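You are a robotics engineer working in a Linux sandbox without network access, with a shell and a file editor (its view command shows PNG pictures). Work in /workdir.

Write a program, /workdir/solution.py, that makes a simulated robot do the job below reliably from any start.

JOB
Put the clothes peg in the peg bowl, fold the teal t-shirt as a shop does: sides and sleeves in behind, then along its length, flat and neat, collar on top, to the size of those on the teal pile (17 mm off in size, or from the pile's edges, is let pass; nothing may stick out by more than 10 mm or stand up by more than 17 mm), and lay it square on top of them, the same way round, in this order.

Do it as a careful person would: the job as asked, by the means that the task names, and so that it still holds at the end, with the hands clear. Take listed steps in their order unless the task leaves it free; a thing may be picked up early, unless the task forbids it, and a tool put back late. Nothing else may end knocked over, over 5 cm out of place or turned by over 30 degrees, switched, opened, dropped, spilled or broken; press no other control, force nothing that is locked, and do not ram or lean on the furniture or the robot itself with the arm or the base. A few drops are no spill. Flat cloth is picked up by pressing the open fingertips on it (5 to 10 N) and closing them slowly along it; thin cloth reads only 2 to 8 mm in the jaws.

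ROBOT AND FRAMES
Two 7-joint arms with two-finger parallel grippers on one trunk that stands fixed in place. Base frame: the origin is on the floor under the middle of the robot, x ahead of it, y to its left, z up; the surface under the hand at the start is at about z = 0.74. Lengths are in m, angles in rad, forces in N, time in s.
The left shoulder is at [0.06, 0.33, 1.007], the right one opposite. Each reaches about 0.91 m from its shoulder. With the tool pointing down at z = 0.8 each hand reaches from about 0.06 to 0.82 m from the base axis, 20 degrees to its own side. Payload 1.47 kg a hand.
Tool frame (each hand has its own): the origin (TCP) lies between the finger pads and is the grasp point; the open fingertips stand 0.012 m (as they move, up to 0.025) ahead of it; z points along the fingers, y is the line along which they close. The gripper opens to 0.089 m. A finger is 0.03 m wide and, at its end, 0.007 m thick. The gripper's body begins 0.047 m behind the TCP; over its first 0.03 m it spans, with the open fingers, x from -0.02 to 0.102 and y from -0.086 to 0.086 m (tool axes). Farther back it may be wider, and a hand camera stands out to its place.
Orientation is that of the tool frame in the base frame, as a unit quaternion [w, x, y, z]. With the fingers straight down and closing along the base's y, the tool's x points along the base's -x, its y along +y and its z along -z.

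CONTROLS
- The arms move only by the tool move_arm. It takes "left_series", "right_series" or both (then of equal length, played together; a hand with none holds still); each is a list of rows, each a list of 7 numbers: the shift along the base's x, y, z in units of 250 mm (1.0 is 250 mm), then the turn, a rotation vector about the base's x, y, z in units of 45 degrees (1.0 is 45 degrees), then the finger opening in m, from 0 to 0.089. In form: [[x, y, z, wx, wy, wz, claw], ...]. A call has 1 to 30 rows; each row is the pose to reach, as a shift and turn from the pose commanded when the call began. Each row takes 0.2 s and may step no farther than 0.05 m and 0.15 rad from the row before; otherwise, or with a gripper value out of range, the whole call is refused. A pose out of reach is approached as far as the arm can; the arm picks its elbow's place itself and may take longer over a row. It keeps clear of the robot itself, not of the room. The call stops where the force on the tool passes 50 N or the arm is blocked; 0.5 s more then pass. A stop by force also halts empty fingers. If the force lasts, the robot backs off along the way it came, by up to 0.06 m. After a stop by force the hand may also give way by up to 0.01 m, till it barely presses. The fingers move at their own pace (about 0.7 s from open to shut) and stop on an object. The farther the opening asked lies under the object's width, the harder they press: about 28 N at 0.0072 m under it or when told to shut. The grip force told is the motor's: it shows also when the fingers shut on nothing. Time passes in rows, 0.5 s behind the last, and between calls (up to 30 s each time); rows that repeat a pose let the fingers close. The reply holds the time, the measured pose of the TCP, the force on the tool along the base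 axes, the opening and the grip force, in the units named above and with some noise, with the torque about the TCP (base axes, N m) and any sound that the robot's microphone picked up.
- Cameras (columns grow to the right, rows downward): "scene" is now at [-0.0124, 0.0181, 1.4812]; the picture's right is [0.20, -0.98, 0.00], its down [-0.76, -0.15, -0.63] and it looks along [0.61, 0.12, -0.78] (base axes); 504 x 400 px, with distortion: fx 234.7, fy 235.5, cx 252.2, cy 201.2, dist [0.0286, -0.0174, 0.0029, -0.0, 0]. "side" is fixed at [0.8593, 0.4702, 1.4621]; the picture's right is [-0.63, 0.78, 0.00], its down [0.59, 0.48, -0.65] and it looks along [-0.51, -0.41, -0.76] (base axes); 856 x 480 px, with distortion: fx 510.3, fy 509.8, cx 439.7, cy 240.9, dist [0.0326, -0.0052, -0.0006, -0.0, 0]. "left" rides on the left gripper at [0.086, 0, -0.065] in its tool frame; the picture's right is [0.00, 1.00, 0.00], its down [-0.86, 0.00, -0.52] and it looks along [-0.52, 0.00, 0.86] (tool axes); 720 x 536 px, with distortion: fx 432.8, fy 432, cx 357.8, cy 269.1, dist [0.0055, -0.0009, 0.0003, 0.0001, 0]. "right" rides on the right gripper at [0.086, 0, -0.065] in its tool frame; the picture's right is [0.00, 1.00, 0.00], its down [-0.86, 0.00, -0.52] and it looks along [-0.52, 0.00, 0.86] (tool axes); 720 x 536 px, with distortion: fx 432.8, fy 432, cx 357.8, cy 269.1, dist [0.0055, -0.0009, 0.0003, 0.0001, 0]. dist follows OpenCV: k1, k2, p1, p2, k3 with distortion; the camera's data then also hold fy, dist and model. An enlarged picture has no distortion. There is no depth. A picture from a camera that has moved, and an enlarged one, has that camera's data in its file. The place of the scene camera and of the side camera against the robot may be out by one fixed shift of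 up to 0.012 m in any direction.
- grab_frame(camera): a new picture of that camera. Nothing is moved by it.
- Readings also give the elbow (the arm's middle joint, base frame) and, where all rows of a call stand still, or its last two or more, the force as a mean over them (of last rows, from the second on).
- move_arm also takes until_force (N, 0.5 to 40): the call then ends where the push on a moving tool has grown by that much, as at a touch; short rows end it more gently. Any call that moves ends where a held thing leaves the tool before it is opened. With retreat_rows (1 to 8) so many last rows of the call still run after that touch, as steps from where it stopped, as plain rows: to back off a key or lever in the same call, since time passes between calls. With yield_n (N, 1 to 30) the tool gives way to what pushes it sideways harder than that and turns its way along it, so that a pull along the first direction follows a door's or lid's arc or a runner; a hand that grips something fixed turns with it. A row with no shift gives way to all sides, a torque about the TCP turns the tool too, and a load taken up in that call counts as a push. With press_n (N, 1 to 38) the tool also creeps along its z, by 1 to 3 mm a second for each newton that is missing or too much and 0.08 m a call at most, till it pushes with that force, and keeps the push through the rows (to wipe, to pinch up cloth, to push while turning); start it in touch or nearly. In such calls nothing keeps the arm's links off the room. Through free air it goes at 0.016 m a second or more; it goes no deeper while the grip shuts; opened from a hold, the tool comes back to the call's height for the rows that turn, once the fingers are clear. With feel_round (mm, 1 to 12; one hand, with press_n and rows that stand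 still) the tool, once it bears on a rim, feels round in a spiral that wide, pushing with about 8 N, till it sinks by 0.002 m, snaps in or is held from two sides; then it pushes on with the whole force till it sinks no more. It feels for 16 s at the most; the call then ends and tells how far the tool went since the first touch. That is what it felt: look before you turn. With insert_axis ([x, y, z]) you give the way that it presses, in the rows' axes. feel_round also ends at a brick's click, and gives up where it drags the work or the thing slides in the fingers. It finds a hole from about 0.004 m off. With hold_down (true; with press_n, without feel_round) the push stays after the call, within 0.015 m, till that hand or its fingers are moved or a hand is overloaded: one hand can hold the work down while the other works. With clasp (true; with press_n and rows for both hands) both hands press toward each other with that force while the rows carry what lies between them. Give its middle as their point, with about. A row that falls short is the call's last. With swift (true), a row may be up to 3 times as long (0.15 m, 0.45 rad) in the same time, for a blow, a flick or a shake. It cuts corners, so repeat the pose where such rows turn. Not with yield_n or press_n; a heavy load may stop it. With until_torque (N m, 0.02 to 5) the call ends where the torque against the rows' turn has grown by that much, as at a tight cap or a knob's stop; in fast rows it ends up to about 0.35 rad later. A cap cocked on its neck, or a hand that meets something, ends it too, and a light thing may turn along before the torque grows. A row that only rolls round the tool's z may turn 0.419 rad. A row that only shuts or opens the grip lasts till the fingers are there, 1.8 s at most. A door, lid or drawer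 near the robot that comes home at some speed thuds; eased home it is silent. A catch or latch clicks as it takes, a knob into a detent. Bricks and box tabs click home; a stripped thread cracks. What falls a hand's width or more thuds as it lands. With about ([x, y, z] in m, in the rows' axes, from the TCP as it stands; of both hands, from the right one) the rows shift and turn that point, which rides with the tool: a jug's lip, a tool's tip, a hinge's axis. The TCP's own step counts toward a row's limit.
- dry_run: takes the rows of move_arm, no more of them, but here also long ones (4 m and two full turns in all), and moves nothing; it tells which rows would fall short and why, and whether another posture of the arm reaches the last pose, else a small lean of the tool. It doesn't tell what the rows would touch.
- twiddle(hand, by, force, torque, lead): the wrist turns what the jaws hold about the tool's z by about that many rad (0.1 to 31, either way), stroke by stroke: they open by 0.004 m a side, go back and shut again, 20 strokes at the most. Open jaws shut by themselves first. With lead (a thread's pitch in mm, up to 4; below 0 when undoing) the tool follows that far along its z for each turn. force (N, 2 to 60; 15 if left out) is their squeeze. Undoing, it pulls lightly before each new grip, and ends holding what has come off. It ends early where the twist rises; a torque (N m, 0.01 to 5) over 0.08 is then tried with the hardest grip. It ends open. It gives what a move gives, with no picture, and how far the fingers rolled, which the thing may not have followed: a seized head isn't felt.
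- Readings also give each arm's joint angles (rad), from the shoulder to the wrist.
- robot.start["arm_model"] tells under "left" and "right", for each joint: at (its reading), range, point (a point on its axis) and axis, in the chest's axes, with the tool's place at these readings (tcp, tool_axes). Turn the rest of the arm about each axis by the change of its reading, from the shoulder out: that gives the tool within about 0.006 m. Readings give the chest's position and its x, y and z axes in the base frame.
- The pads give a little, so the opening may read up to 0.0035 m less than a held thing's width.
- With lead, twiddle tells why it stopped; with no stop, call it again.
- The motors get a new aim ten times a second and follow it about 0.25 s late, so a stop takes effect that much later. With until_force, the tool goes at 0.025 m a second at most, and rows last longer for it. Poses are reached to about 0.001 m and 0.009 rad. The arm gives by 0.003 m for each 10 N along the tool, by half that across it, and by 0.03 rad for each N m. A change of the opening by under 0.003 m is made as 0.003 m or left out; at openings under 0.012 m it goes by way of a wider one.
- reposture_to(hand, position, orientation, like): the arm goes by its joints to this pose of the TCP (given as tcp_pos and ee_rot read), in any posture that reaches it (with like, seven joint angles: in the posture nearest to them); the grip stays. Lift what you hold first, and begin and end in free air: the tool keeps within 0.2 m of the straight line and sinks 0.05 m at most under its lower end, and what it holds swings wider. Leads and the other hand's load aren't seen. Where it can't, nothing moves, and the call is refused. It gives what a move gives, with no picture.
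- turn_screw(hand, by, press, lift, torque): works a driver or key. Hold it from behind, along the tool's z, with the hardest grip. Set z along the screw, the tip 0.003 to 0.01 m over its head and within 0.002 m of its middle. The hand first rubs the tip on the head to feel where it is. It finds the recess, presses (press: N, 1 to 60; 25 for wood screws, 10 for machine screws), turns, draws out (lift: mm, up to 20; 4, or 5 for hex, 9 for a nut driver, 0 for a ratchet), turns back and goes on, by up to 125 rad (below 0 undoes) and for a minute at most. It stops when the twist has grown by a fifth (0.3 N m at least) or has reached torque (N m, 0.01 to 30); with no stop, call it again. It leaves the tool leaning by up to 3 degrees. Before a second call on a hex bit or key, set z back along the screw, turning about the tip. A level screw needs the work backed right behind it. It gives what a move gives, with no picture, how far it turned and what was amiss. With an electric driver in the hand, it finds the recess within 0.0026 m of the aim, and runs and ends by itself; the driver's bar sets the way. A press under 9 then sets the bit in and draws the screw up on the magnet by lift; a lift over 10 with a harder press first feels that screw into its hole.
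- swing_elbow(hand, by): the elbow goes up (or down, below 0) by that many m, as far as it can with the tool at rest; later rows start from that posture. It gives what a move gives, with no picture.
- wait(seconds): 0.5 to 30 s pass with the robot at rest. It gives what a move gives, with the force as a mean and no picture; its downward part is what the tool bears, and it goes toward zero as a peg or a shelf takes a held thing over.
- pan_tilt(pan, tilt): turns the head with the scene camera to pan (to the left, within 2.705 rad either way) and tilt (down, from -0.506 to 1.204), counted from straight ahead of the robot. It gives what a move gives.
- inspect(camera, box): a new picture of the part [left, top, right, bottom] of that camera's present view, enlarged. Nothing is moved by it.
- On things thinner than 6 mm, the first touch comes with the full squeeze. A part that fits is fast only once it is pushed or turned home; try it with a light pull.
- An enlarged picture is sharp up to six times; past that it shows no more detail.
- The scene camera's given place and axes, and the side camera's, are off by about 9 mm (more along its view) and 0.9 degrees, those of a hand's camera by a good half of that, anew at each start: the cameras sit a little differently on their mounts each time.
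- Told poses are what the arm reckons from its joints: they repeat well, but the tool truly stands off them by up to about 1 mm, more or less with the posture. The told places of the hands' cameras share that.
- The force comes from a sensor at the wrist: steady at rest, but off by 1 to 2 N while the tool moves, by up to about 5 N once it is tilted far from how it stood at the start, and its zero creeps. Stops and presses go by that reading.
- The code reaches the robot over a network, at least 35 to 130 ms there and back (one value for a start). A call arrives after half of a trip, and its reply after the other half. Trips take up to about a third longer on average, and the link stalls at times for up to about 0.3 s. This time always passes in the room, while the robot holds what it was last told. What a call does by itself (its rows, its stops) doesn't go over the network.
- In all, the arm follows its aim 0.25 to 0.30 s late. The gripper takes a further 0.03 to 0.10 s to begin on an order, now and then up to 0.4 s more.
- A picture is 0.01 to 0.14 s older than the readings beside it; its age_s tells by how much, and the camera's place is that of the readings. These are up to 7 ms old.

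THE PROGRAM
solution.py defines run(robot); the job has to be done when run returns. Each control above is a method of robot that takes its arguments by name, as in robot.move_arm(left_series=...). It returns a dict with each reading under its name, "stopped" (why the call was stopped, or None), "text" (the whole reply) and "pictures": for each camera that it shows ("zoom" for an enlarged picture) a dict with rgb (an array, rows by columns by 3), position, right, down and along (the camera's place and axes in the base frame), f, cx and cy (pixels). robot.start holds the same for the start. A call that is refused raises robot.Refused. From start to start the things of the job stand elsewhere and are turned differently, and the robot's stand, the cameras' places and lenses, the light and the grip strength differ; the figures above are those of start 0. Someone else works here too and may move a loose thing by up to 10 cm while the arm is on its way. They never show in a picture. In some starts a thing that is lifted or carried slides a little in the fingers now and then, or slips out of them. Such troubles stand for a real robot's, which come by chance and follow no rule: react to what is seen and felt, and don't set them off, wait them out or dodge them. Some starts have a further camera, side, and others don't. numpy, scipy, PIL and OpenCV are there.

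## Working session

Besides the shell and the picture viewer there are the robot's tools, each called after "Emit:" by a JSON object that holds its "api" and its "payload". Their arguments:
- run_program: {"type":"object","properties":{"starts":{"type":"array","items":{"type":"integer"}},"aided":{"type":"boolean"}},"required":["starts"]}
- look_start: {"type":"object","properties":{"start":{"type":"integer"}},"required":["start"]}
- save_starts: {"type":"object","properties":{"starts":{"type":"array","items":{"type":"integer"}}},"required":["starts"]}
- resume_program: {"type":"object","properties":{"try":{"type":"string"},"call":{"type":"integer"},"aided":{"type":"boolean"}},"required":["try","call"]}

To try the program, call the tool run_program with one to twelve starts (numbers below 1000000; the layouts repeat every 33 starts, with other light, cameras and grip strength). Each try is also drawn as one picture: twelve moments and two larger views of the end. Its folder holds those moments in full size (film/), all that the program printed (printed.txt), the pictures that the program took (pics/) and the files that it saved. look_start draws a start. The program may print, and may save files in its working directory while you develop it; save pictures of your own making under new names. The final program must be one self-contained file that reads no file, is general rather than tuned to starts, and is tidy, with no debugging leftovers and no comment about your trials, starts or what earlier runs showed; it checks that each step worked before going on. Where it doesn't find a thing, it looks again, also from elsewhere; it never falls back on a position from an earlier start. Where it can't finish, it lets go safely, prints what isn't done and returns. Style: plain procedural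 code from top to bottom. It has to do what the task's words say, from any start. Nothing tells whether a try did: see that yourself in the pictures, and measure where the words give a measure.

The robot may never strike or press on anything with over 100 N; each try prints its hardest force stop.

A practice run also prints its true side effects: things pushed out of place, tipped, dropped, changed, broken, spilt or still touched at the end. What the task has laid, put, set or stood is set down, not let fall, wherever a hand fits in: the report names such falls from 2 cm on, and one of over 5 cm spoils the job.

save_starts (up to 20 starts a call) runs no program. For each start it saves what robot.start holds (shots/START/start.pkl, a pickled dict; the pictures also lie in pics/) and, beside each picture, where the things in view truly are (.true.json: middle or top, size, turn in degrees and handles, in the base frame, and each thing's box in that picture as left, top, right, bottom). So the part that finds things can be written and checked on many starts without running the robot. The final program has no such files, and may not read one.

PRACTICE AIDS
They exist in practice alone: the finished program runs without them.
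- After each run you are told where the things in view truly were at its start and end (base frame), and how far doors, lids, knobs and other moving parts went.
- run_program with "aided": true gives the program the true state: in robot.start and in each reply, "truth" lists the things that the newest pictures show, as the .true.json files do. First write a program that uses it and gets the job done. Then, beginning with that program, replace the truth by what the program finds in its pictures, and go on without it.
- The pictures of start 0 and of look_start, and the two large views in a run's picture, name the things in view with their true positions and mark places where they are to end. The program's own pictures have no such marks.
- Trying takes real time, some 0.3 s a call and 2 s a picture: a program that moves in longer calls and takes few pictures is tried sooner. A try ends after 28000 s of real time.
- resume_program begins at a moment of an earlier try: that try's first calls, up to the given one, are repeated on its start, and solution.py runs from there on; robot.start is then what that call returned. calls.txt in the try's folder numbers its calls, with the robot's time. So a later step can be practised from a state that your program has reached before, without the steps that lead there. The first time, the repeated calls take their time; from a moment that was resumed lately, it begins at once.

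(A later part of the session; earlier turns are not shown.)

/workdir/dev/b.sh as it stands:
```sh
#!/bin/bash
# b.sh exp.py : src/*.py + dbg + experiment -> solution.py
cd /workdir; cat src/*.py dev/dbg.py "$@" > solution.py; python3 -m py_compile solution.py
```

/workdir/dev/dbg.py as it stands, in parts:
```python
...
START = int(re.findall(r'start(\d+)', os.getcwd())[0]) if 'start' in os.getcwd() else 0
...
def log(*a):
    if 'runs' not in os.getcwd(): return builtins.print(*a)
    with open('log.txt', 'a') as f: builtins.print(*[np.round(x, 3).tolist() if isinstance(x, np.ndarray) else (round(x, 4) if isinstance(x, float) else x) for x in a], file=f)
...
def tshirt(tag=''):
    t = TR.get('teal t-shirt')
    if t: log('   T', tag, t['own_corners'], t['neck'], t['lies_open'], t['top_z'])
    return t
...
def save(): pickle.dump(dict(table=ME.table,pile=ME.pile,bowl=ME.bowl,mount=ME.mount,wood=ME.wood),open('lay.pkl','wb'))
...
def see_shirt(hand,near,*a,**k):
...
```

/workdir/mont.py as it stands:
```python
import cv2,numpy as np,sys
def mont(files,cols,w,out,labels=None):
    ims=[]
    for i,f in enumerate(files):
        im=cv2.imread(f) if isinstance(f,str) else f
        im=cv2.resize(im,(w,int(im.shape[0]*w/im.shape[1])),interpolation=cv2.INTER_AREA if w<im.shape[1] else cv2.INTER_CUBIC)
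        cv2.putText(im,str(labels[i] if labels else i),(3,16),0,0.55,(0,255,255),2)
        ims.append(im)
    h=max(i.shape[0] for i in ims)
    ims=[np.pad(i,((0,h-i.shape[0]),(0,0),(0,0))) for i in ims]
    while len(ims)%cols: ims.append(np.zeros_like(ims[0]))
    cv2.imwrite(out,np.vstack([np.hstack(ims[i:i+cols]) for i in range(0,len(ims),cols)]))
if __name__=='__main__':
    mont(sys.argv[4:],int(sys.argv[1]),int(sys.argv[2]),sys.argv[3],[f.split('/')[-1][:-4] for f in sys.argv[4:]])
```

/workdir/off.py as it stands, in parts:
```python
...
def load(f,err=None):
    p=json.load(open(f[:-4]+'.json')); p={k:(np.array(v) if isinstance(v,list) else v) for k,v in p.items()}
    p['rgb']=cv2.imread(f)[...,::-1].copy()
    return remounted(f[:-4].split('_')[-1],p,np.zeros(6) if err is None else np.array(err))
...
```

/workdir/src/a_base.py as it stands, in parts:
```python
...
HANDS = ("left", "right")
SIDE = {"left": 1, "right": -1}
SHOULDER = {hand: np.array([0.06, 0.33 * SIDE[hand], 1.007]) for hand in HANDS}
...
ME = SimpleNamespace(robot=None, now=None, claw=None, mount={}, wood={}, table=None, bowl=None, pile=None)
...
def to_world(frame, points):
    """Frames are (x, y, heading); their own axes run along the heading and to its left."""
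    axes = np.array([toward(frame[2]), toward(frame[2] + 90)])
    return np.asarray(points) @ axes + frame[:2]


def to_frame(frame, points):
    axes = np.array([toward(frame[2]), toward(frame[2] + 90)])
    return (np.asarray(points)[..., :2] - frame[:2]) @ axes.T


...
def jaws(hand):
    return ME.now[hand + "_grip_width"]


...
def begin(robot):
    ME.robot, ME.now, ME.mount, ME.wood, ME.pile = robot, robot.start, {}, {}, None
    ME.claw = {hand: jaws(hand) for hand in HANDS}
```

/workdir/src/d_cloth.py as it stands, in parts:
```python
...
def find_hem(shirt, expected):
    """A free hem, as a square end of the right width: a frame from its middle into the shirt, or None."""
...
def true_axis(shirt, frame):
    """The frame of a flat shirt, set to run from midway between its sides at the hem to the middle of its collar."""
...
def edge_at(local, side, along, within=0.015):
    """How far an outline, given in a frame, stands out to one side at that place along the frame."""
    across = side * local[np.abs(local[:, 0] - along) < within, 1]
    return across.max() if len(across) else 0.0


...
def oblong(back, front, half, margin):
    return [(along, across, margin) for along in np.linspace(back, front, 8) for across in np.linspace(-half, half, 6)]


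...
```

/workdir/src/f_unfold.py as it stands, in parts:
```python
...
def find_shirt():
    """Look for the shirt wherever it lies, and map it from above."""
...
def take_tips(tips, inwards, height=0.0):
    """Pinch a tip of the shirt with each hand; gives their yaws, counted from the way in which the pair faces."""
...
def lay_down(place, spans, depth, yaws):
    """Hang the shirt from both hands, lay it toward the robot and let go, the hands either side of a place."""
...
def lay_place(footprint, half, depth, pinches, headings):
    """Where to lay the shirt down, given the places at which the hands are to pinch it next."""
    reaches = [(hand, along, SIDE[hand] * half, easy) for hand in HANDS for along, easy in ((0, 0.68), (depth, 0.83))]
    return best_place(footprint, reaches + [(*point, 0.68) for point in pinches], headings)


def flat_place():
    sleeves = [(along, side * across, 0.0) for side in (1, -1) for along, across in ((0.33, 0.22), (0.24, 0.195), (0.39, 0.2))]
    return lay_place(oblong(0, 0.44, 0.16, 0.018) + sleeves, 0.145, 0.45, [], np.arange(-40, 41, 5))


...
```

View /workdir/v/a.png

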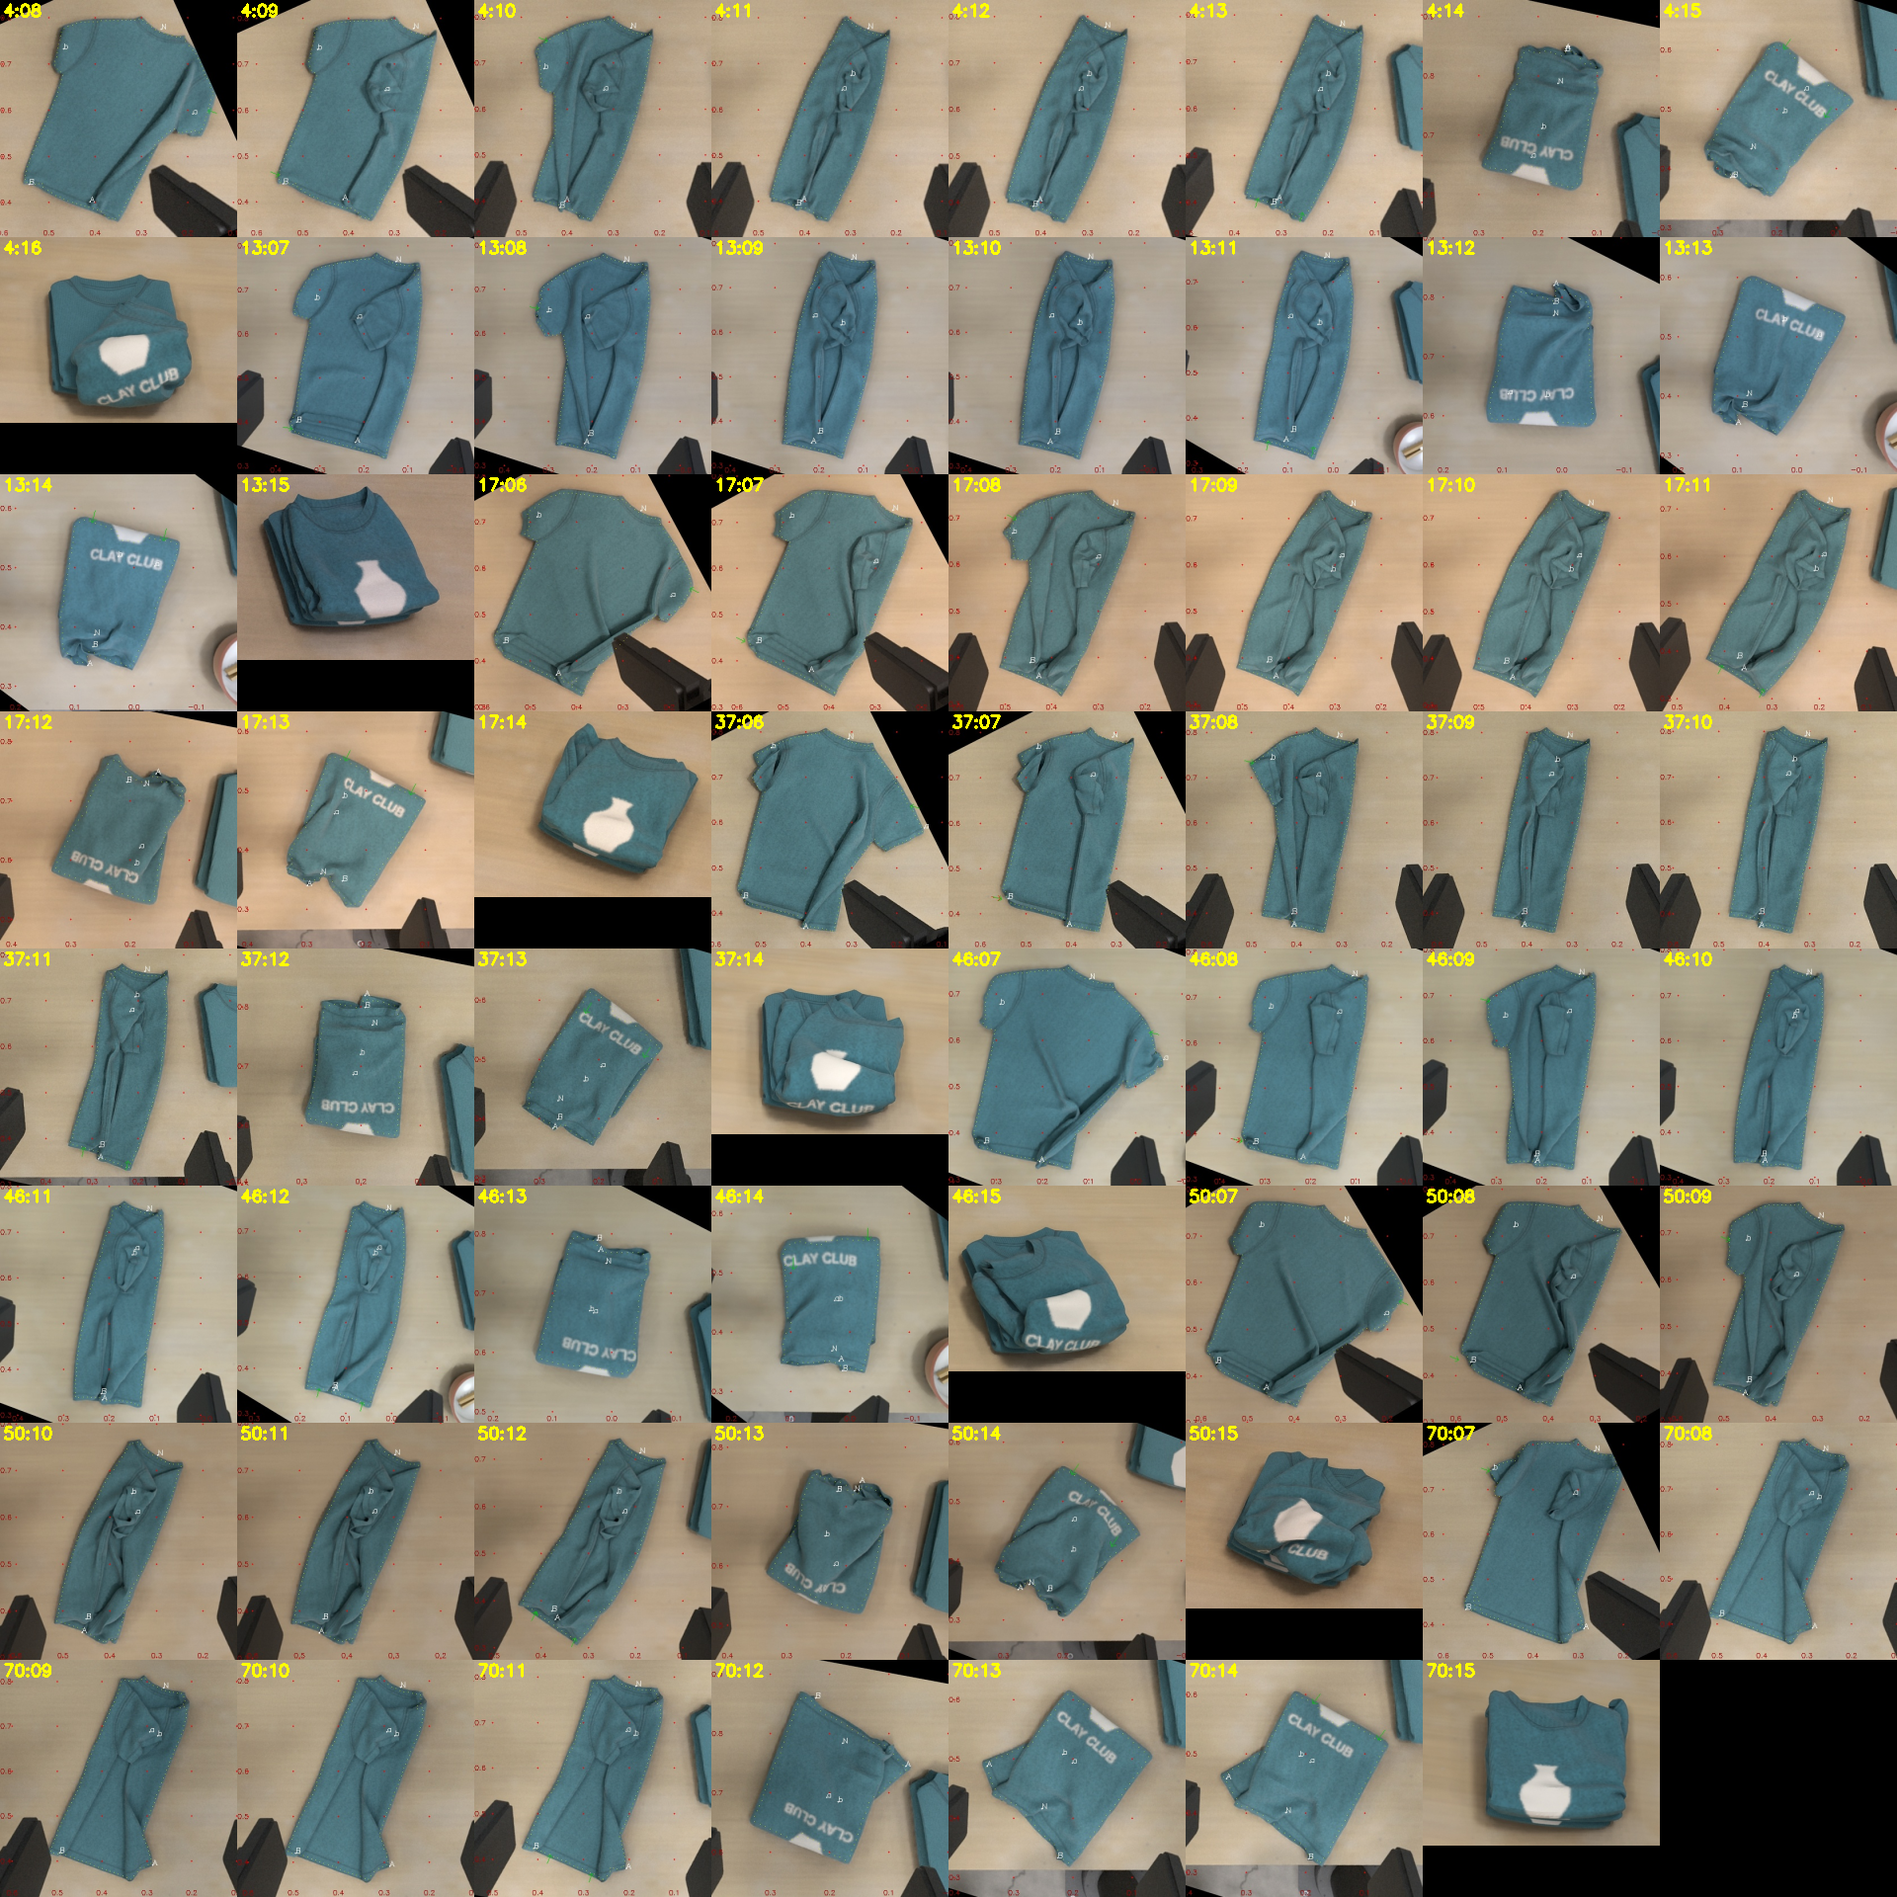

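```bash
cd /workdir && cat src/b_see.py src/c_calib.py; cat dev/x5.py | head -20; grep -E "MARK|  T " runs/051_start{13,17,70}/log.txt | cut -c1-220; grep -n -E "^(1[0-9][0-9])" runs/051_start13/calls.txt | sed -n 1,3p; awk '$0~/ 28[0-4]\./' runs/051_start13/calls.txt | cut -c1-120
```

```text
# ---------------------------------------------------------------- seeing

def tints(view):
    """Per pixel: how much greener, bluer and brighter than the table's wood it is, as logarithms."""
    logs = np.log(cv2.GaussianBlur(view.rgb.astype(np.float32), (0, 0), 0.7) + 6)
    tint = np.dstack([logs[..., 1] - logs[..., 0], logs[..., 2] - logs[..., 0], logs.mean(2)])
    pixels = np.mgrid[:tint.shape[1]:6, :tint.shape[0]:6].reshape(2, -1).T
    ahead = pixels[length(on_level(view, pixels, 0) - [0.65, 0.15]) < 0.45]
    warm = tint[ahead[:, 1], ahead[:, 0]]
    warm = warm[(warm[:, 1] < -0.08) & (warm[:, 1] < warm[:, 0] - 0.07) & (warm[:, 2] > 3.9)]
    if len(warm) > 300:
        warm = warm[warm[:, 1] < np.percentile(warm[:, 1], 30) + 0.12]
        ME.wood[view.camera] = np.median(warm[warm[:, 2] >= np.percentile(warm[:, 2], 35)], axis=0)
    return tint - ME.wood.get(view.camera, np.float32([-0.15, -0.38, 5.0]))


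def unhidden(view):
    """The pixels that a hand camera's own open fingers leave free, or all pixels of the head camera."""
    rows, columns = np.indices(view.rgb.shape[:2])
    if view.camera not in HANDS:
        return rows >= 0
    x, y = (columns - view.lens[0, 2]) / view.lens[0, 0], (rows - view.lens[1, 2]) / view.lens[1, 1]
    return (y < 0.17) | (np.abs(x) < 0.39) | (np.abs(x) > 0.68 + 0.6 * (y - 0.17))


def plan_view(view, middle, reach, cell, height=0.0):
    """The picture as a square map round a spot: tints, and which cells show teal cloth, white, or anything."""
    steps = np.arange(-reach, reach, cell)
    points = np.stack(np.meshgrid(middle[0] + steps, middle[1] + steps, [TABLE_Z + height], indexing="ij"), -1)[:, :, 0]
    pixels = project(view, points).astype(np.float32)
    tint = cv2.remap(tints(view), pixels, None, cv2.INTER_LINEAR)
    seen = cv2.remap(unhidden(view).astype(np.float32), pixels, None, cv2.INTER_LINEAR) > 0.99
    green, blue, bright = np.moveaxis(tint, 2, 0)
    return SimpleNamespace(xy=points[..., :2], cell=cell, seen=seen, green=green, blue=blue, bright=bright,
                           teal=seen & (green > 0.47) & (blue > 0.6),
                           white=seen & (green > 0.05) & (green <= 0.47) & (blue > 0.2) & (bright > -0.5),
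                           wood=seen & (np.abs(green) < 0.09) & (np.abs(blue) < 0.2) & (bright > -0.6))


def disc(radius):
    return cv2.getStructuringElement(cv2.MORPH_ELLIPSE, (2 * int(round(radius)) + 1,) * 2)


def opened(mask, radius):
    return cv2.morphologyEx(mask.astype(np.uint8), cv2.MORPH_OPEN, disc(radius)) > 0


def closed(mask, radius):
    return cv2.morphologyEx(mask.astype(np.uint8), cv2.MORPH_CLOSE, disc(radius)) > 0


def grown(mask, radius):
    return cv2.dilate(mask.astype(np.uint8), disc(radius)) > 0


def blobs(mask, cell, least):
    """The connected parts of a mask with at least that area, largest first."""
    count, labels, stats, _ = cv2.connectedComponentsWithStats(mask.astype(np.uint8))
    order = sorted(range(1, count), key=lambda label: -stats[label, cv2.CC_STAT_AREA])
    return [labels == label for label in order if stats[label, cv2.CC_STAT_AREA] * cell ** 2 >= least]


def border(chart, blob):
    cells = max(cv2.findContours(blob.astype(np.uint8), cv2.RETR_EXTERNAL, cv2.CHAIN_APPROX_NONE)[0], key=len)[:, 0]
    return chart.xy[cells[:, 1], cells[:, 0]]


def box(frame, size):
    return SimpleNamespace(frame=np.array(frame, float), size=np.array(size, float))


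def outside(area, points):
    """How far points lie outside a box; below zero inside it."""
    over = np.abs(to_frame(area.frame, points)) - area.size / 2
    return length(np.maximum(over, 0)) + np.minimum(over.max(-1), 0)


def smallest_box(points, heading):
    """The least rectangle round points, with the one of its four headings that is nearest to the given one."""
    angle = cv2.minAreaRect(np.float32(points * 1000))[2]
    frame = np.array([0, 0, heading + wrap(angle - heading, 90)])
    local = to_frame(frame, points)
    return box([*to_world(frame, (local.max(0) + local.min(0)) / 2), frame[2]], np.ptp(local, axis=0))


def find_table(chart):
    tops = blobs(opened(ndimage.binary_fill_holes(closed(chart.wood, 2)), 0.05 / chart.cell), chart.cell, 0.2)
    if not tops:
        return None
    table = smallest_box(chart.xy[tops[0]], 0)
    local = to_frame(table.frame, chart.xy[tops[0]])
    ends = []
    for axis in (0, 1):
        lanes = np.round(local[:, 1 - axis] / 0.02)
        ends.append(np.percentile([(-local[lanes == lane, axis].min(), local[lanes == lane, axis].max())
                                   for lane in np.unique(lanes)], 60, axis=0) * [-1, 1])
    return box([*to_world(table.frame, np.mean(ends, axis=1)), table.frame[2]], np.ptp(ends, axis=1))


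def find_bowl(chart, table):
    """The middle of a reddish ring of the bowl's size round a pale patch; a part of it may be hidden."""
    steps = np.arange(-int(0.07 / chart.cell), int(0.07 / chart.cell) + 1) * chart.cell
    radius = np.hypot(*np.meshgrid(steps, steps))

    def mean_in(shape, values):
        return cv2.filter2D(np.float32(values * chart.seen), -1, np.float32(shape / shape.sum()))

    red = np.clip(-chart.green / 0.25, 0, 1)
    pale = mean_in(radius < BOWL_RADIUS - 0.01, np.clip(chart.blue / 0.25, 0, 1) * (chart.green < 0.4))
    ring = mean_in(np.abs(radius - BOWL_RADIUS + 0.003) < 0.003, red) - mean_in(radius < BOWL_RADIUS - 0.01, red)
    score = ring * pale * (outside(table, chart.xy) < 0)
    return chart.xy.reshape(-1, 2)[score.argmax()] if score.max() > 0.12 else None


def find_print(chart, table):
    """The points of the largest white patch that is set in teal cloth."""
    for blob in blobs(opened(chart.white & (outside(table, chart.xy) < 0), 0.004 / chart.cell), chart.cell, 0.0015):
        around = grown(blob, 0.016 / chart.cell) & ~grown(blob, 0.008 / chart.cell)
        if chart.teal[around].mean() > 0.55 and blob.sum() * chart.cell ** 2 < 0.008:
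            return chart.xy[blob]
    return None


def pegness(chart):
    """How much darker and yellower than the wood round it each cell is."""
    score = np.where(chart.seen, -chart.blue - 0.6 * chart.bright, 0).astype(np.float32)
    weight = chart.wood.astype(np.float32)
    sigma = 0.025 / chart.cell
    usual = cv2.GaussianBlur(score * weight, (0, 0), sigma) / (cv2.GaussianBlur(weight, (0, 0), sigma) + 1e-3)
    return score - usual


def find_peg(chart, table, bowl):
    """A slim dark bar of a peg's size on the bare table, as a box."""
    bare = (outside(table, chart.xy) < -0.006) & (length(chart.xy - bowl) > 0.066) & chart.seen
    bare &= ~grown(chart.green > 0.25, 0.004 / chart.cell)
    score = np.where(bare, pegness(chart), 0)
    best, peg = 0, None
    for blob in blobs(closed(score > 0.16, 0.004 / chart.cell), chart.cell, 0.0003):
        points = chart.xy[blob]
        spread, axes = np.linalg.eigh(np.cov(points.T))
        wide, long = np.sqrt(12 * spread)
        worth = np.mean(score[blob] + np.maximum(-chart.blue[blob], 0)) * np.exp(
            -((long - 0.075) / 0.025) ** 2 - ((wide - 0.02) / 0.015) ** 2)
        if worth > max(best, 0.04):
            best, peg = worth, box([*points.mean(0), heading_of(axes[:, 1])], [long, wide])
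    return peg


# ---------------------------------------------------------------- camera mounts

def ray_gaps(first, second, pixels1, pixels2):
    """By how much the rays through paired pixels miss each other at a likely height above the table."""
    gap, lower = (on_level(first, pixels1, height) - on_level(second, pixels2, height) for height in (0.03, 0.005))
    slope = np.column_stack([gap - lower, np.full(len(gap), 0.0003)])
    gap = np.column_stack([gap, np.zeros(len(gap))])
    return gap - slope * (np.sum(gap * slope, 1) / np.sum(slope ** 2, 1))[:, None]


def landmarks(view):
    """Distinct spots in a hand camera's picture that lie on or near the table."""
    grey = np.log(view.rgb.astype(np.float32).mean(2) + 10)
    grey = np.uint8(np.clip(128 + 250 * (grey - cv2.GaussianBlur(grey, (0, 0), 12)), 0, 255))
    spots, looks = cv2.SIFT_create(2500, contrastThreshold=0.025).detectAndCompute(grey, np.uint8(unhidden(view)))
    return np.array([spot.pt for spot in spots]), looks


def mount_error(views):
    """The shift and turn of a hand camera on its mount that make its pictures agree with each other."""
    found, pairs = [landmarks(view) for view in views], []
    for i in range(len(views)):
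        for j in range(i):
            matches = [(a.queryIdx, a.trainIdx) for a, b in cv2.BFMatcher().knnMatch(found[i][1], found[j][1], k=2)
                       if a.distance < 0.8 * b.distance]
            if matches:
                pixels = [found[k][0][index] for k, index in zip((i, j), np.transpose(matches))]
                near = length(on_level(views[i], pixels[0], 0.02) - on_level(views[j], pixels[1], 0.02)) < 0.05
                if near.any():
                    pairs.append((i, j, pixels[0][near], pixels[1][near]))
    if sum(len(pair[2]) for pair in pairs) < 30:
        return None

    def gaps(error):
        fixed = [remounted(view.camera, view.told, error) for view in views]
        return np.vstack([ray_gaps(fixed[i], fixed[j], a, b) for i, j, a, b in pairs])

    error, usual = np.zeros(6), np.repeat([0.004, 0.007], 3)
    for scale in (0.008, 0.004, 0.002, 0.001, 0.0007, 0.0007):
        weights = 1 / (1 + (length(gaps(error)) / scale) ** 2)
        error = least_squares(lambda e: np.append(gaps(e) * weights[:, None], 0.001 * e / usual), error, x_scale=usual).x
    return error if (weights > 0.5).sum() >= 20 and np.all(np.abs(error) < 4 * usual) else None
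def outline_now(hand, near, yaw=None, height=0.48):
    v=look(hand,near,yaw,height); return cloth_outline(v,np.array(near))[0]
def fold_in(hand, edge, goal, inward, bite=0.02, land=0.018, tilt=35, rise=0.7, short=0.017, **kw):
    ok=pinch(hand,edge,inward,bite=bite,**kw); say('pinch',[hand])
    start=tip_of(hand)[:2]; turn=turn_of(hand); way=heading_of(goal-edge)
    end=goal-short*toward(way)
    R=length(end-start)/2; pts=[]
    for a in (30,60,90,120,150,180):
        s=(1-np.cos(np.radians(a)))/2; s=0.5*s+0.5*a/180
        tip=at(start+(end-start)*s, rise*R*np.sin(np.radians(a))+land*a/180)
        pts.append(pose(tip,leaned(hand,tip,swing(way,-tilt*a/180)*turn)))
    move({hand:pts},step=0.03)
    t=tip_of(hand); back=-turn_of(hand).apply(UP); f=np.append(toward(way),0); turn=turn_of(hand); top=t+0.05*back+0.02*f+0.06*UP
    move({hand:[pose(t+0.008*UP+0.005*f,claw=0.026),pose(t+0.008*UP+0.01*f),pose(t+0.04*back+0.015*f,leaned(hand,t+0.04*back+0.015*f,turn)),pose(top,leaned(hand,top,turn))]},step=0.03)
    return ok
def draw_flap(h,edge,inward,by):
    log(pinch(h,edge,inward+180,bite=0.018,press=1.5,height=0.003)); say('flap',[h]); t=tip_of(h); f=np.append(toward(inward),0)
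    move({h:[pose(t+0.15*by*f+0.02*UP),pose(t+0.6*by*f+0.03*UP),pose(t+by*f+0.012*UP)]},step=0.02)
    move({h:[pose(claw=0.026),pose(t+(by+0.005)*f+0.08*UP)]})
def pair(F,half,T,pts,step=0.03,**kw):
runs/051_start13/log.txt:MARK peg t=68.3 real=52 l[0.312, -0.134, 1.0] w0.0889 r[0.221, -0.6, 1.01] w0.0889
runs/051_start13/log.txt:   T  [[0.584, 0.176, 0.741], [0.566, 0.24, 0.741], [0.554, 0.281, 0.745], [0.614, 0.099, 0.741]] [0.598, 0.298, 0.741] 0.23 0.813
runs/051_start13/log.txt:   T  [[0.322, 0.061, 0.753], [0.397, 0.347, 0.756], [0.678, 0.311, 0.741], [0.611, -0.057, 0.741]] [0.767, 0.129, 0.743] 0.95 0.77
runs/051_start13/log.txt:   T  [[0.336, 0.078, 0.745], [0.367, 0.07, 0.744], [0.519, 0.027, 0.763], [0.503, -0.035, 0.747]] [0.387, 0.067, 0.741] 0.25 0.778
runs/051_start13/log.txt:MARK end t=484.0 real=1676 l[0.221, 0.6, 1.011] w0.0353 r[0.22, -0.6, 1.01] w0.0885
runs/051_start13/log.txt:   T  [[0.676, -0.183, 0.787], [0.67, -0.237, 0.79], [0.558, -0.242, 0.787], [0.552, -0.311, 0.8]] [0.676, -0.222, 0.802] 0.24 0.82
runs/051_start17/log.txt:MARK peg t=71.8 real=57 l[0.221, 0.599, 1.01] w0.0888 r[0.301, -0.118, 1.0] w0.0888
runs/051_start17/log.txt:   T  [[0.587, 0.251, 0.741], [0.565, 0.314, 0.741], [0.551, 0.354, 0.745], [0.62, 0.175, 0.741]] [0.594, 0.373, 0.741] 0.23 0.813
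runs/051_start17/log.txt:   T  [[0.302, 0.312, 0.764], [0.439, 0.557, 0.743], [0.71, 0.485, 0.741], [0.564, 0.173, 0.741]] [0.737, 0.264, 0.742] 0.93 0.77
runs/051_start17/log.txt:   T  [[0.34, 0.299, 0.754], [0.347, 0.24, 0.753], [0.488, 0.239, 0.764], [0.461, 0.253, 0.751]] [0.36, 0.276, 0.742] 0.24 0.792
runs/051_start17/log.txt:MARK end t=454.9 real=1676 l[0.22, 0.6, 1.01] w0.0351 r[0.219, -0.6, 1.009] w0.0888
runs/051_start17/log.txt:   T  [[0.734, 0.05, 0.791], [0.664, -0.061, 0.786], [0.582, 0.021, 0.788], [0.622, 0.003, 0.796]] [0.696, -0.047, 0.783] 0.26 0.822
runs/051_start70/log.txt:MARK peg t=76.1 real=59 l[0.369, -0.134, 1.0] w0.0888 r[0.221, -0.6, 1.01] w0.0888
runs/051_start70/log.txt:   T  [[0.611, 0.281, 0.741], [0.574, 0.337, 0.741], [0.551, 0.372, 0.745], [0.662, 0.217, 0.741]] [0.587, 0.402, 0.741] 0.24 0.813
runs/051_start70/log.txt:   T  [[0.329, 0.255, 0.746], [0.434, 0.552, 0.752], [0.745, 0.489, 0.745], [0.619, 0.132, 0.741]] [0.786, 0.262, 0.742] 0.95 0.776
runs/051_start70/log.txt:   T  [[0.458, 0.334, 0.742], [0.323, 0.196, 0.752], [0.496, 0.211, 0.751], [0.486, 0.193, 0.757]] [0.401, 0.234, 0.742] 0.29 0.778
runs/051_start70/log.txt:MARK end t=453.9 real=1632 l[0.22, 0.6, 1.01] w0.0353 r[0.22, -0.6, 1.01] w0.0888
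runs/051_start70/log.txt:   T  [[0.692, 0.062, 0.783], [0.725, -0.109, 0.794], [0.608, -0.007, 0.788], [0.623, -0.032, 0.791]] [0.7, -0.012, 0.795] 0.26 0.823
100:100 166.6 s grab_frame
101:101 169.0 s reposture_to
102:102 169.1 s grab_frame
161 280.1 s reposture_to
162 282.1 s move_arm
163 282.1 s grab_frame
164 284.9 s reposture_to
```

```bash
cd /workdir && cat src/e_peg.py; cat off.py lays.py | head -60
```

```text
# ---------------------------------------------------------------- survey

def head_views():
    """Turn the head to one view of the table after another."""
    pan, tilt = ME.robot.start["head pan, tilt"]
    for turn, nod in ((0, 0), (-0.35, 0), (0.35, 0), (0, 0.2)):
        command("pan_tilt", pan=float(pan + turn), tilt=float(min(tilt + nod, 1.2)))
        yield


def head_survey():
    """The table and roughly where the things on it are, as the head camera shows them."""
    for _ in head_views():
        view = picture("scene")
        low, high = (plan_view(view, (0.7, 0.2), 1.2, 0.004, height) for height in (0.0, 0.04))
        table = find_table(low)
        bowl, patch = (None, None) if table is None else (find_bowl(high, table), find_print(high, table))
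        if bowl is not None and patch is not None:
            return table, bowl, patch.mean(0)
    raise Unfinished("the table with the bowl and the pile was not found")


def calibrate(hand, spot):
    """Work out how the hand's camera sits from pictures of one spot, and return these corrected."""
    spot = spot + (SHOULDER[hand][:2] - spot) * max(0, 1 - 0.58 / distance(hand, spot))
    frame, views = np.array([*spot, bearing(hand, spot)]), []
    stands = (((0, 0.07), -65, 0.40), ((-0.13, 0), 0, 0.52), ((0, -0.07), 65, 0.40), ((0.04, 0), 0, 0.32),
              ((-0.05, 0.1), -30, 0.45), ((-0.05, -0.1), 30, 0.45))
    for offset, yaw, height in stands:
        views.append(look(hand, to_world(frame, offset), frame[2] + yaw, height))
        error = mount_error(views) if len(views) >= 4 else None
        if error is not None:
            ME.mount[hand] = error
            break
    return [remounted(hand, view.told, ME.mount.get(hand, np.zeros(6))) for view in views]


def true_front(table, views):
    """The table, moved so that its front edge lies where the hand cameras show it."""
    points = []
    for view in views:
        chart = plan_view(view, view.place[:2], 0.5, 0.003)
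        wood = opened(chart.wood, 4)
        edge = wood & grown(opened(chart.seen & ~chart.wood & (chart.green < 0.3), 6), 2)
        local = to_frame(table.frame, chart.xy[edge])
        points.append(local[np.abs(local[:, 0] + table.size[0] / 2) < 0.04])
    along, across = np.vstack(points).T
    if len(along) < 100:
        return table
    offset, slope = least_squares(lambda line: np.append(line[0] + line[1] * across - along, 0.1 * line[1]),
                                  [np.median(along), 0], loss="cauchy", f_scale=0.003).x
    front = np.array([*to_world(table.frame, [offset, 0]), table.frame[2] - np.degrees(slope)])
    return box([*to_world(front, [table.size[0] / 2, 0]), front[2]], table.size)


def nearer_hand(*points):
    return min(HANDS, key=lambda hand: max(max(distance(hand, p), 1.0 - distance(hand, p) * 1.2) for p in points))


def square_up(outline, heading):
    """The box round an oblong outline, turned to lie along its two long sides."""
    area = smallest_box(outline, heading)
    local = to_frame(area.frame, outline)
    sides = [local[(np.abs(local[:, 0]) < 0.33 * area.size[0]) & (side * local[:, 1] > 0)] for side in (1, -1)]
    frame = area.frame + [0, 0, np.degrees(np.mean([np.polyfit(*side.T, 1)[0] for side in sides]))]
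    local = to_frame(frame, outline)
    return box([*to_world(frame, (local.max(0) + local.min(0)) / 2), frame[2]], np.ptp(local, axis=0))


def measure_pile(near):
    """The top shirt of the pile as a box, headed from its print toward its collar."""
    for attempt in range(5):
        hand = nearer_hand(near)
        view = look(hand, near, None, 0.40 + 0.02 * attempt)
        chart = plan_view(view, near, 0.35, 0.001, PILE_HEIGHT - 0.008)
        patch = find_print(chart, box([*near, 0], [0.5, 0.5]))
        if patch is None:
            near = head_survey()[2]
            continue
        spot = patch.mean(0)
        axis = np.linalg.eigh(np.cov(patch.T))[1][:, 1]
        guess = max((box([*(spot + 0.072 * way), heading_of(way)], [0.22, 0.18]) for way in (axis, -axis)),
                    key=lambda area: chart.teal[outside(area, chart.xy) < 0].mean())
        cloth = opened(closed(chart.teal | chart.white, 2) & (outside(guess, chart.xy) < 0.016), 7)
        pile = square_up(border(chart, blobs(cloth, chart.cell, 0)[0]), guess.frame[2])
        if length(pile.frame[:2] - near) < 0.035 and chart.seen[outside(pile, chart.xy) < 0.004].all():
            return pile
        near = pile.frame[:2]
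    raise Unfinished("the pile could not be measured")


def survey():
    for hand in HANDS:
        park(hand)
    table, ME.bowl, patch = head_survey()
    views = calibrate("right", (patch + ME.bowl) / 2)
    park("right")
    views += calibrate("left", patch + [0, 0.12])
    park("left")
    ME.table = true_front(table, views)
    ME.pile = measure_pile(patch + 0.07 * toward(table.frame[2]))


# ---------------------------------------------------------------- the peg

def clear_way(hand):
    """Park the other hand unless it stands parked."""
    if length(tip_of(other(hand))[:2] - parking(other(hand))) > 0.03:
        park(other(hand))


def spot_bowl(hand):
    """Look at the bowl from above, note its place, and tell whether the peg lies in it."""
    for _ in range(3):
        view = look(hand, ME.bowl - 0.03 * toward(bearing(hand, ME.bowl)), None, 0.38)
        middle = find_bowl(plan_view(view, ME.bowl, 0.25, 0.0015, BOWL_HEIGHT), ME.table)
        if middle is not None:
            ME.bowl = middle
            chart = plan_view(view, middle, 0.06, 0.001, 0.012)
            inside = length(chart.xy - middle) < 0.044
            wooden = inside & (chart.blue < np.percentile(chart.blue[inside], 70) - 0.3)
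            return bool(blobs(closed(wooden, 3), chart.cell, 0.0003))
        park(hand)
        ME.bowl = head_survey()[1]
    raise Unfinished("the bowl was not found")


def spot_peg():
    """Where the peg lies: from the head camera, or else from the hands' cameras over the table."""
    for hand in HANDS:
        clear_way(hand)
    peg = find_peg(plan_view(picture("scene"), ME.table.frame[:2], 0.85, 0.003, 0.006), ME.table, ME.bowl)
    for hand, spot in (("right", (0.45, -0.1)), ("left", (0.45, 0.3)), ("right", (0.5, -0.45)), ("left", (0.5, 0.65))):
        if peg is None:
            clear_way(hand)
            peg = find_peg(plan_view(look(hand, np.array(spot)), spot, 0.45, 0.002, 0.006), ME.table, ME.bowl)
    return peg


def pick_peg(hand, peg):
    """Take the peg across its middle, looking at it once more from close above."""
    for _ in range(4):
        spot = peg.frame[:2]
        turn = leaned(hand, at(spot, 0.003), down(easy_yaw(hand, spot, peg.frame[2])))
        travel(hand, at(spot, 0.13), turn)
        peg = find_peg(plan_view(picture(hand), spot, 0.16, 0.001, 0.008), ME.table, ME.bowl)
        if peg is None:
            return False
        if length(peg.frame[:2] - spot) < 0.03:
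            break
    spot = peg.frame[:2]
    turn = leaned(hand, at(spot, 0.003), down(easy_yaw(hand, spot, peg.frame[2])))
    move({hand: [pose(at(spot, 0.08), turn, 0.036), pose(at(spot, 0.03))]})
    move({hand: [pose(at(spot, 0.0035))]}, step=0.015, until_force=6)
    if tip_of(hand)[2] < TABLE_Z + 0.008:
        move({hand: [pose(claw=0.0)]})
    move({hand: [pose(at(spot, 0.085))]})
    return ME.claw[hand] == 0 and 0.008 < jaws(hand) < 0.024


def set_in_bowl(hand):
    """Carry the held peg over the bowl, lower it till it touches and let go."""
    for _ in range(3):
        spot = ME.bowl
        turn = leaned(hand, at(spot, 0.005), down(bearing(hand, spot)))
        move({hand: [pose(at(spot, 0.085), turn)]})
        middle = find_bowl(plan_view(picture(hand), spot, 0.2, 0.0015, BOWL_HEIGHT), ME.table)
        ME.bowl = middle if middle is not None else head_survey()[1]
        if length(ME.bowl - spot) < 0.02:
            break
    if jaws(hand) > 0.008:
        move({hand: [pose(at(ME.bowl, 0.085)), pose(at(ME.bowl, 0.055))]})
        move({hand: [pose(at(ME.bowl, 0.003))]}, step=0.02, until_force=3)
        move({hand: [pose(claw=0.028)]})
        move({hand: [pose(at(ME.bowl, 0.13))]})


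def stow_peg():
    for _ in range(6):
        peg = spot_peg()
        hand = nearer_hand(ME.bowl, ME.bowl if peg is None else peg.frame[:2])
        clear_way(hand)
        if spot_bowl(hand):
            return
        if peg is not None and pick_peg(hand, peg):
            set_in_bowl(hand)
            if spot_bowl(hand):
                return
        if ME.claw[hand] < OPEN:
            move({hand: [pose(claw=OPEN)]})
        park(hand)
    raise Unfinished("the peg is not in the bowl")
"""offline helpers: from off import *"""
import glob,json,sys,pickle,os
for _f in sorted(glob.glob('/workdir/src/*.py')): exec(compile(open(_f).read(),_f,'exec'))
from mont import mont
def load(f,err=None):
    p=json.load(open(f[:-4]+'.json')); p={k:(np.array(v) if isinstance(v,list) else v) for k,v in p.items()}
    p['rgb']=cv2.imread(f)[...,::-1].copy()
    return remounted(f[:-4].split('_')[-1],p,np.zeros(6) if err is None else np.array(err))
def rect(view,c,r,px=500,h=0.0,gain=1.3,grid=0.05):
    res=2*r/px; s=-np.arange(-r,r,res)[:px]
    X,Y=np.meshgrid(c[0]+s,c[1]+s,indexing='ij')
    uv=project(view,np.stack([X,Y,np.full_like(X,0.74+h)],-1)).astype(np.float32)
    im=cv2.remap(view.rgb[...,::-1].copy(),uv,None,cv2.INTER_CUBIC); im=(255*(im/255.)**(1/gain)).astype(np.uint8)
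    f=lambda p:(int(round((c[1]+r-p[1])/res)),int(round((c[0]+r-p[0])/res)))
    if grid:
        for x in np.arange(np.ceil((c[0]-r)/grid)*grid,c[0]+r,grid):
            cv2.putText(im,f'{x:.2f}',(0,f((x,0))[1]+4),0,0.35,(0,0,160),1)
            for y in np.arange(np.ceil((c[1]-r)/grid)*grid,c[1]+r,grid): cv2.circle(im,f((x,y)),1,(0,0,255),-1)
        for y in np.arange(np.ceil((c[1]-r)/grid)*grid,c[1]+r,grid): cv2.putText(im,f'{y:.2f}'.replace('0.','.'),(f((0,y))[0]-10,px-4),0,0.35,(0,0,160),1)
    return im,f
def poly(im,f,pts,col=(0,255,255),closed_=True): cv2.polylines(im,[np.array([f(p) for p in pts],np.int32)],closed_,col,1,cv2.LINE_AA)
def dbox(im,f,b,col=(0,255,255)): poly(im,f,to_world(b.frame,np.array([[1,1],[1,-1],[-1,-1],[-1,1]])*b.size/2),col)
def true_of(s):
    th={}
    for f in glob.glob(f'/workdir/shots/{s%33}/pics/*.true.json')+glob.glob(f'/workdir/shots/{s%33+33}/pics/*.true.json'):
        for t in json.load(open(f))['things']: th[t['name']+(' low' if t['name'].startswith('folded') and t['centre'][2]<0.76 else '')]=t
    return th
def note(*a): print(*a)
from off import *
import re
L={}
for s in range(33):
    t=true_of(s); P=t.get('folded teal t-shirt'); fr=None
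    if P: fr=np.array([*P['centre'][:2],P['yaw']+90])
    for d in glob.glob(f'runs/0*_start{s}')+glob.glob(f'runs/0*_start{s+33}'):
        if os.path.exists(d+'/lay.pkl'): fr=pickle.load(open(d+'/lay.pkl','rb'))['pile'].frame
        elif fr is None and os.path.exists(d+'/truth.pkl'):
            T=pickle.load(open(d+'/truth.pkl','rb')); P=T.get('folded teal t-shirt') if isinstance(T,dict) else None
            if P: fr=np.array([*P['centre'][:2],P['yaw']+90])
    v=load(glob.glob(f'shots/{s}/pics/*_scene.png')[0]); fs=sorted(glob.glob(f'runs/02[127]_start{s}/pics/004_scene.png')+glob.glob(f'runs/02[127]_start{s+33}/pics/004_scene.png'))
    if fs: v=load(fs[0])
    low,high=(plan_view(v,(0.7,0.2),1.2,0.004,h) for h in (0,0.04)); T=find_table(low)
    if fr is None:
        p=find_print(high,T)
        if p is not None:
            c=p.mean(0); ax=np.linalg.eigh(np.cov(p.T))[1][:,1]; ax*=np.sign(ax[0]); fr=np.array([*(c+0.073*ax),heading_of(ax)])
    L[s]=dict(pile=fr,bowl=np.array(t['peg bowl']['centre'][:2]),heap=np.array(t['teal t-shirt']['centre'][:2]),table=T)
    if fr is None: print(s,None); continue
    d=lambda h,u:round(float(distance(h,to_world(fr,[u,SIDE[h]*0.055]))),2)
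    print(s,'pile',fr.round(2),'bowl',L[s]['bowl'].round(2),'heap',L[s]['heap'].round(2),'front',round(T.frame[0]-T.size[0]/2,2),'L',d('left',-0.1),d('left',0.1),'R',d('right',-0.1),d('right',0.1))
pickle.dump(L,open('lays.pkl','wb'))
```

```bash
cd /workdir && cat >> dev/dbg.py <<'E'
def restore(robot, run):
    begin(robot)
    for k, v in pickle.load(open(f'/workdir/runs/{run:03d}_start{START}/lay.pkl','rb')).items(): setattr(ME, k, v)
    ME.claw = {h: (0 if jaws(h) < 0.012 else jaws(h)) for h in HANDS}; save()
E
cat > dev/y1.py <<'E'
def shoulders(shirt, frame, across):
    local = to_frame(frame, shirt.outline)
    return [to_world(frame, [edge_at(local[:, ::-1], 1, s*across, 0.003), s*across]) for s in (1,-1)]
@guarded
def run(robot):
    restore(robot, 51); place=flat_place()
    shirt=see_shirt('left', to_world(place,[0.22,0])); hem=find_hem(shirt,place[2]); frame=true_axis(shirt,hem)
    pts=shoulders(shirt,frame,0.125)
    yaws=take_tips(dict(zip(HANDS,pts)), {h: frame[2]+180+20*SIDE[h] for h in HANDS})
    sleeves=[(a,s*c,0.0) for s in (1,-1) for a,c in ((0.06,0.24),(0.15,0.2))]
    new=lay_place(oblong(-0.04,0.41,0.16,0.018)+sleeves,0.125,0.41,[],np.arange(-40,41,5)); log('place',place,new)
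    lay_down(new,np.arange(0.215,0.285,0.01),0.41,yaws)
    shirt=find_shirt(); tshirt()
E
dev/b.sh dev/y1.py
```

```text
(no output)
```

Emit:
{"api": "resume_program", "payload": {"try": "051_start13", "call": 163, "aided": true}}

```text
start 13: the program ran to its end; ended at 286 s after 5 calls; force stops 0; side effects: none; picture: runs/052_start13/film.png
truly, at the start (base frame, m): clothes peg middle [0.406, 0.039, 0.746], turned -83.0 degrees; peg bowl middle [0.34, -0.184, 0.763], turned 71.0 degrees; teal t-shirt middle [0.569, 0.187, 0.766], its own corners (two of the hem, then the upper outer ends) [[0.584, 0.176, 0.741], [0.566, 0.24, 0.741], [0.554, 0.281, 0.745], [0.614, 0.099, 0.741]], the middle of its top edge [0.598, 0.298, 0.741], 23% lying open; folded teal t-shirt middle [0.595, -0.239, 0.771], turned -79.0 degrees; folded teal t-shirt middle [0.606, -0.226, 0.75], turned -82.0 degrees
truly, at the end (base frame, m): clothes peg middle [0.34, -0.185, 0.752], turned -62.0 degrees; peg bowl middle [0.34, -0.184, 0.763], turned 71.0 degrees; teal t-shirt middle [0.435, 0.02, 0.759], its own corners (two of the hem, then the upper outer ends) [[0.617, -0.093, 0.748], [0.56, 0.046, 0.748], [0.438, 0.083, 0.741], [0.559, 0.042, 0.741]], the middle of its top edge [0.351, 0.081, 0.741], 30% lying open
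```

```bash
cd /workdir; cat runs/052_start13/log.txt | cut -c1-400; ls runs/052_start13 runs/052_start13/film; tail -8 runs/052_start13/calls.txt; head -c 600 runs/052_start13/printed.txt
```

```text
  [286] hem None 0.022
CRASH File "solution.py", line 1376, in run | File "solution.py", line 1392, in run | File "solution.py", line 610, in true_axis | File "solution.py", line 77, in to_frame
runs/052_start13:
calls.txt
film
film.png
lay.pkl
log.txt
pics
printed.txt
see01.jpg
solution.py

runs/052_start13/film:
00_0s.png
01_19s.png
02_44s.png
03_60s.png
04_78s.png
05_97s.png
06_121s.png
07_143s.png
08_168s.png
09_200s.png
10_252s.png
11_286s.png
161 279.2 s reposture_to
162 280.5 s move_arm
163 280.6 s grab_frame
164 283.0 s reposture_to
165 283.8 s move_arm
166 283.9 s grab_frame
167 286.0 s reposture_to
168 286.0 s grab_frame
```

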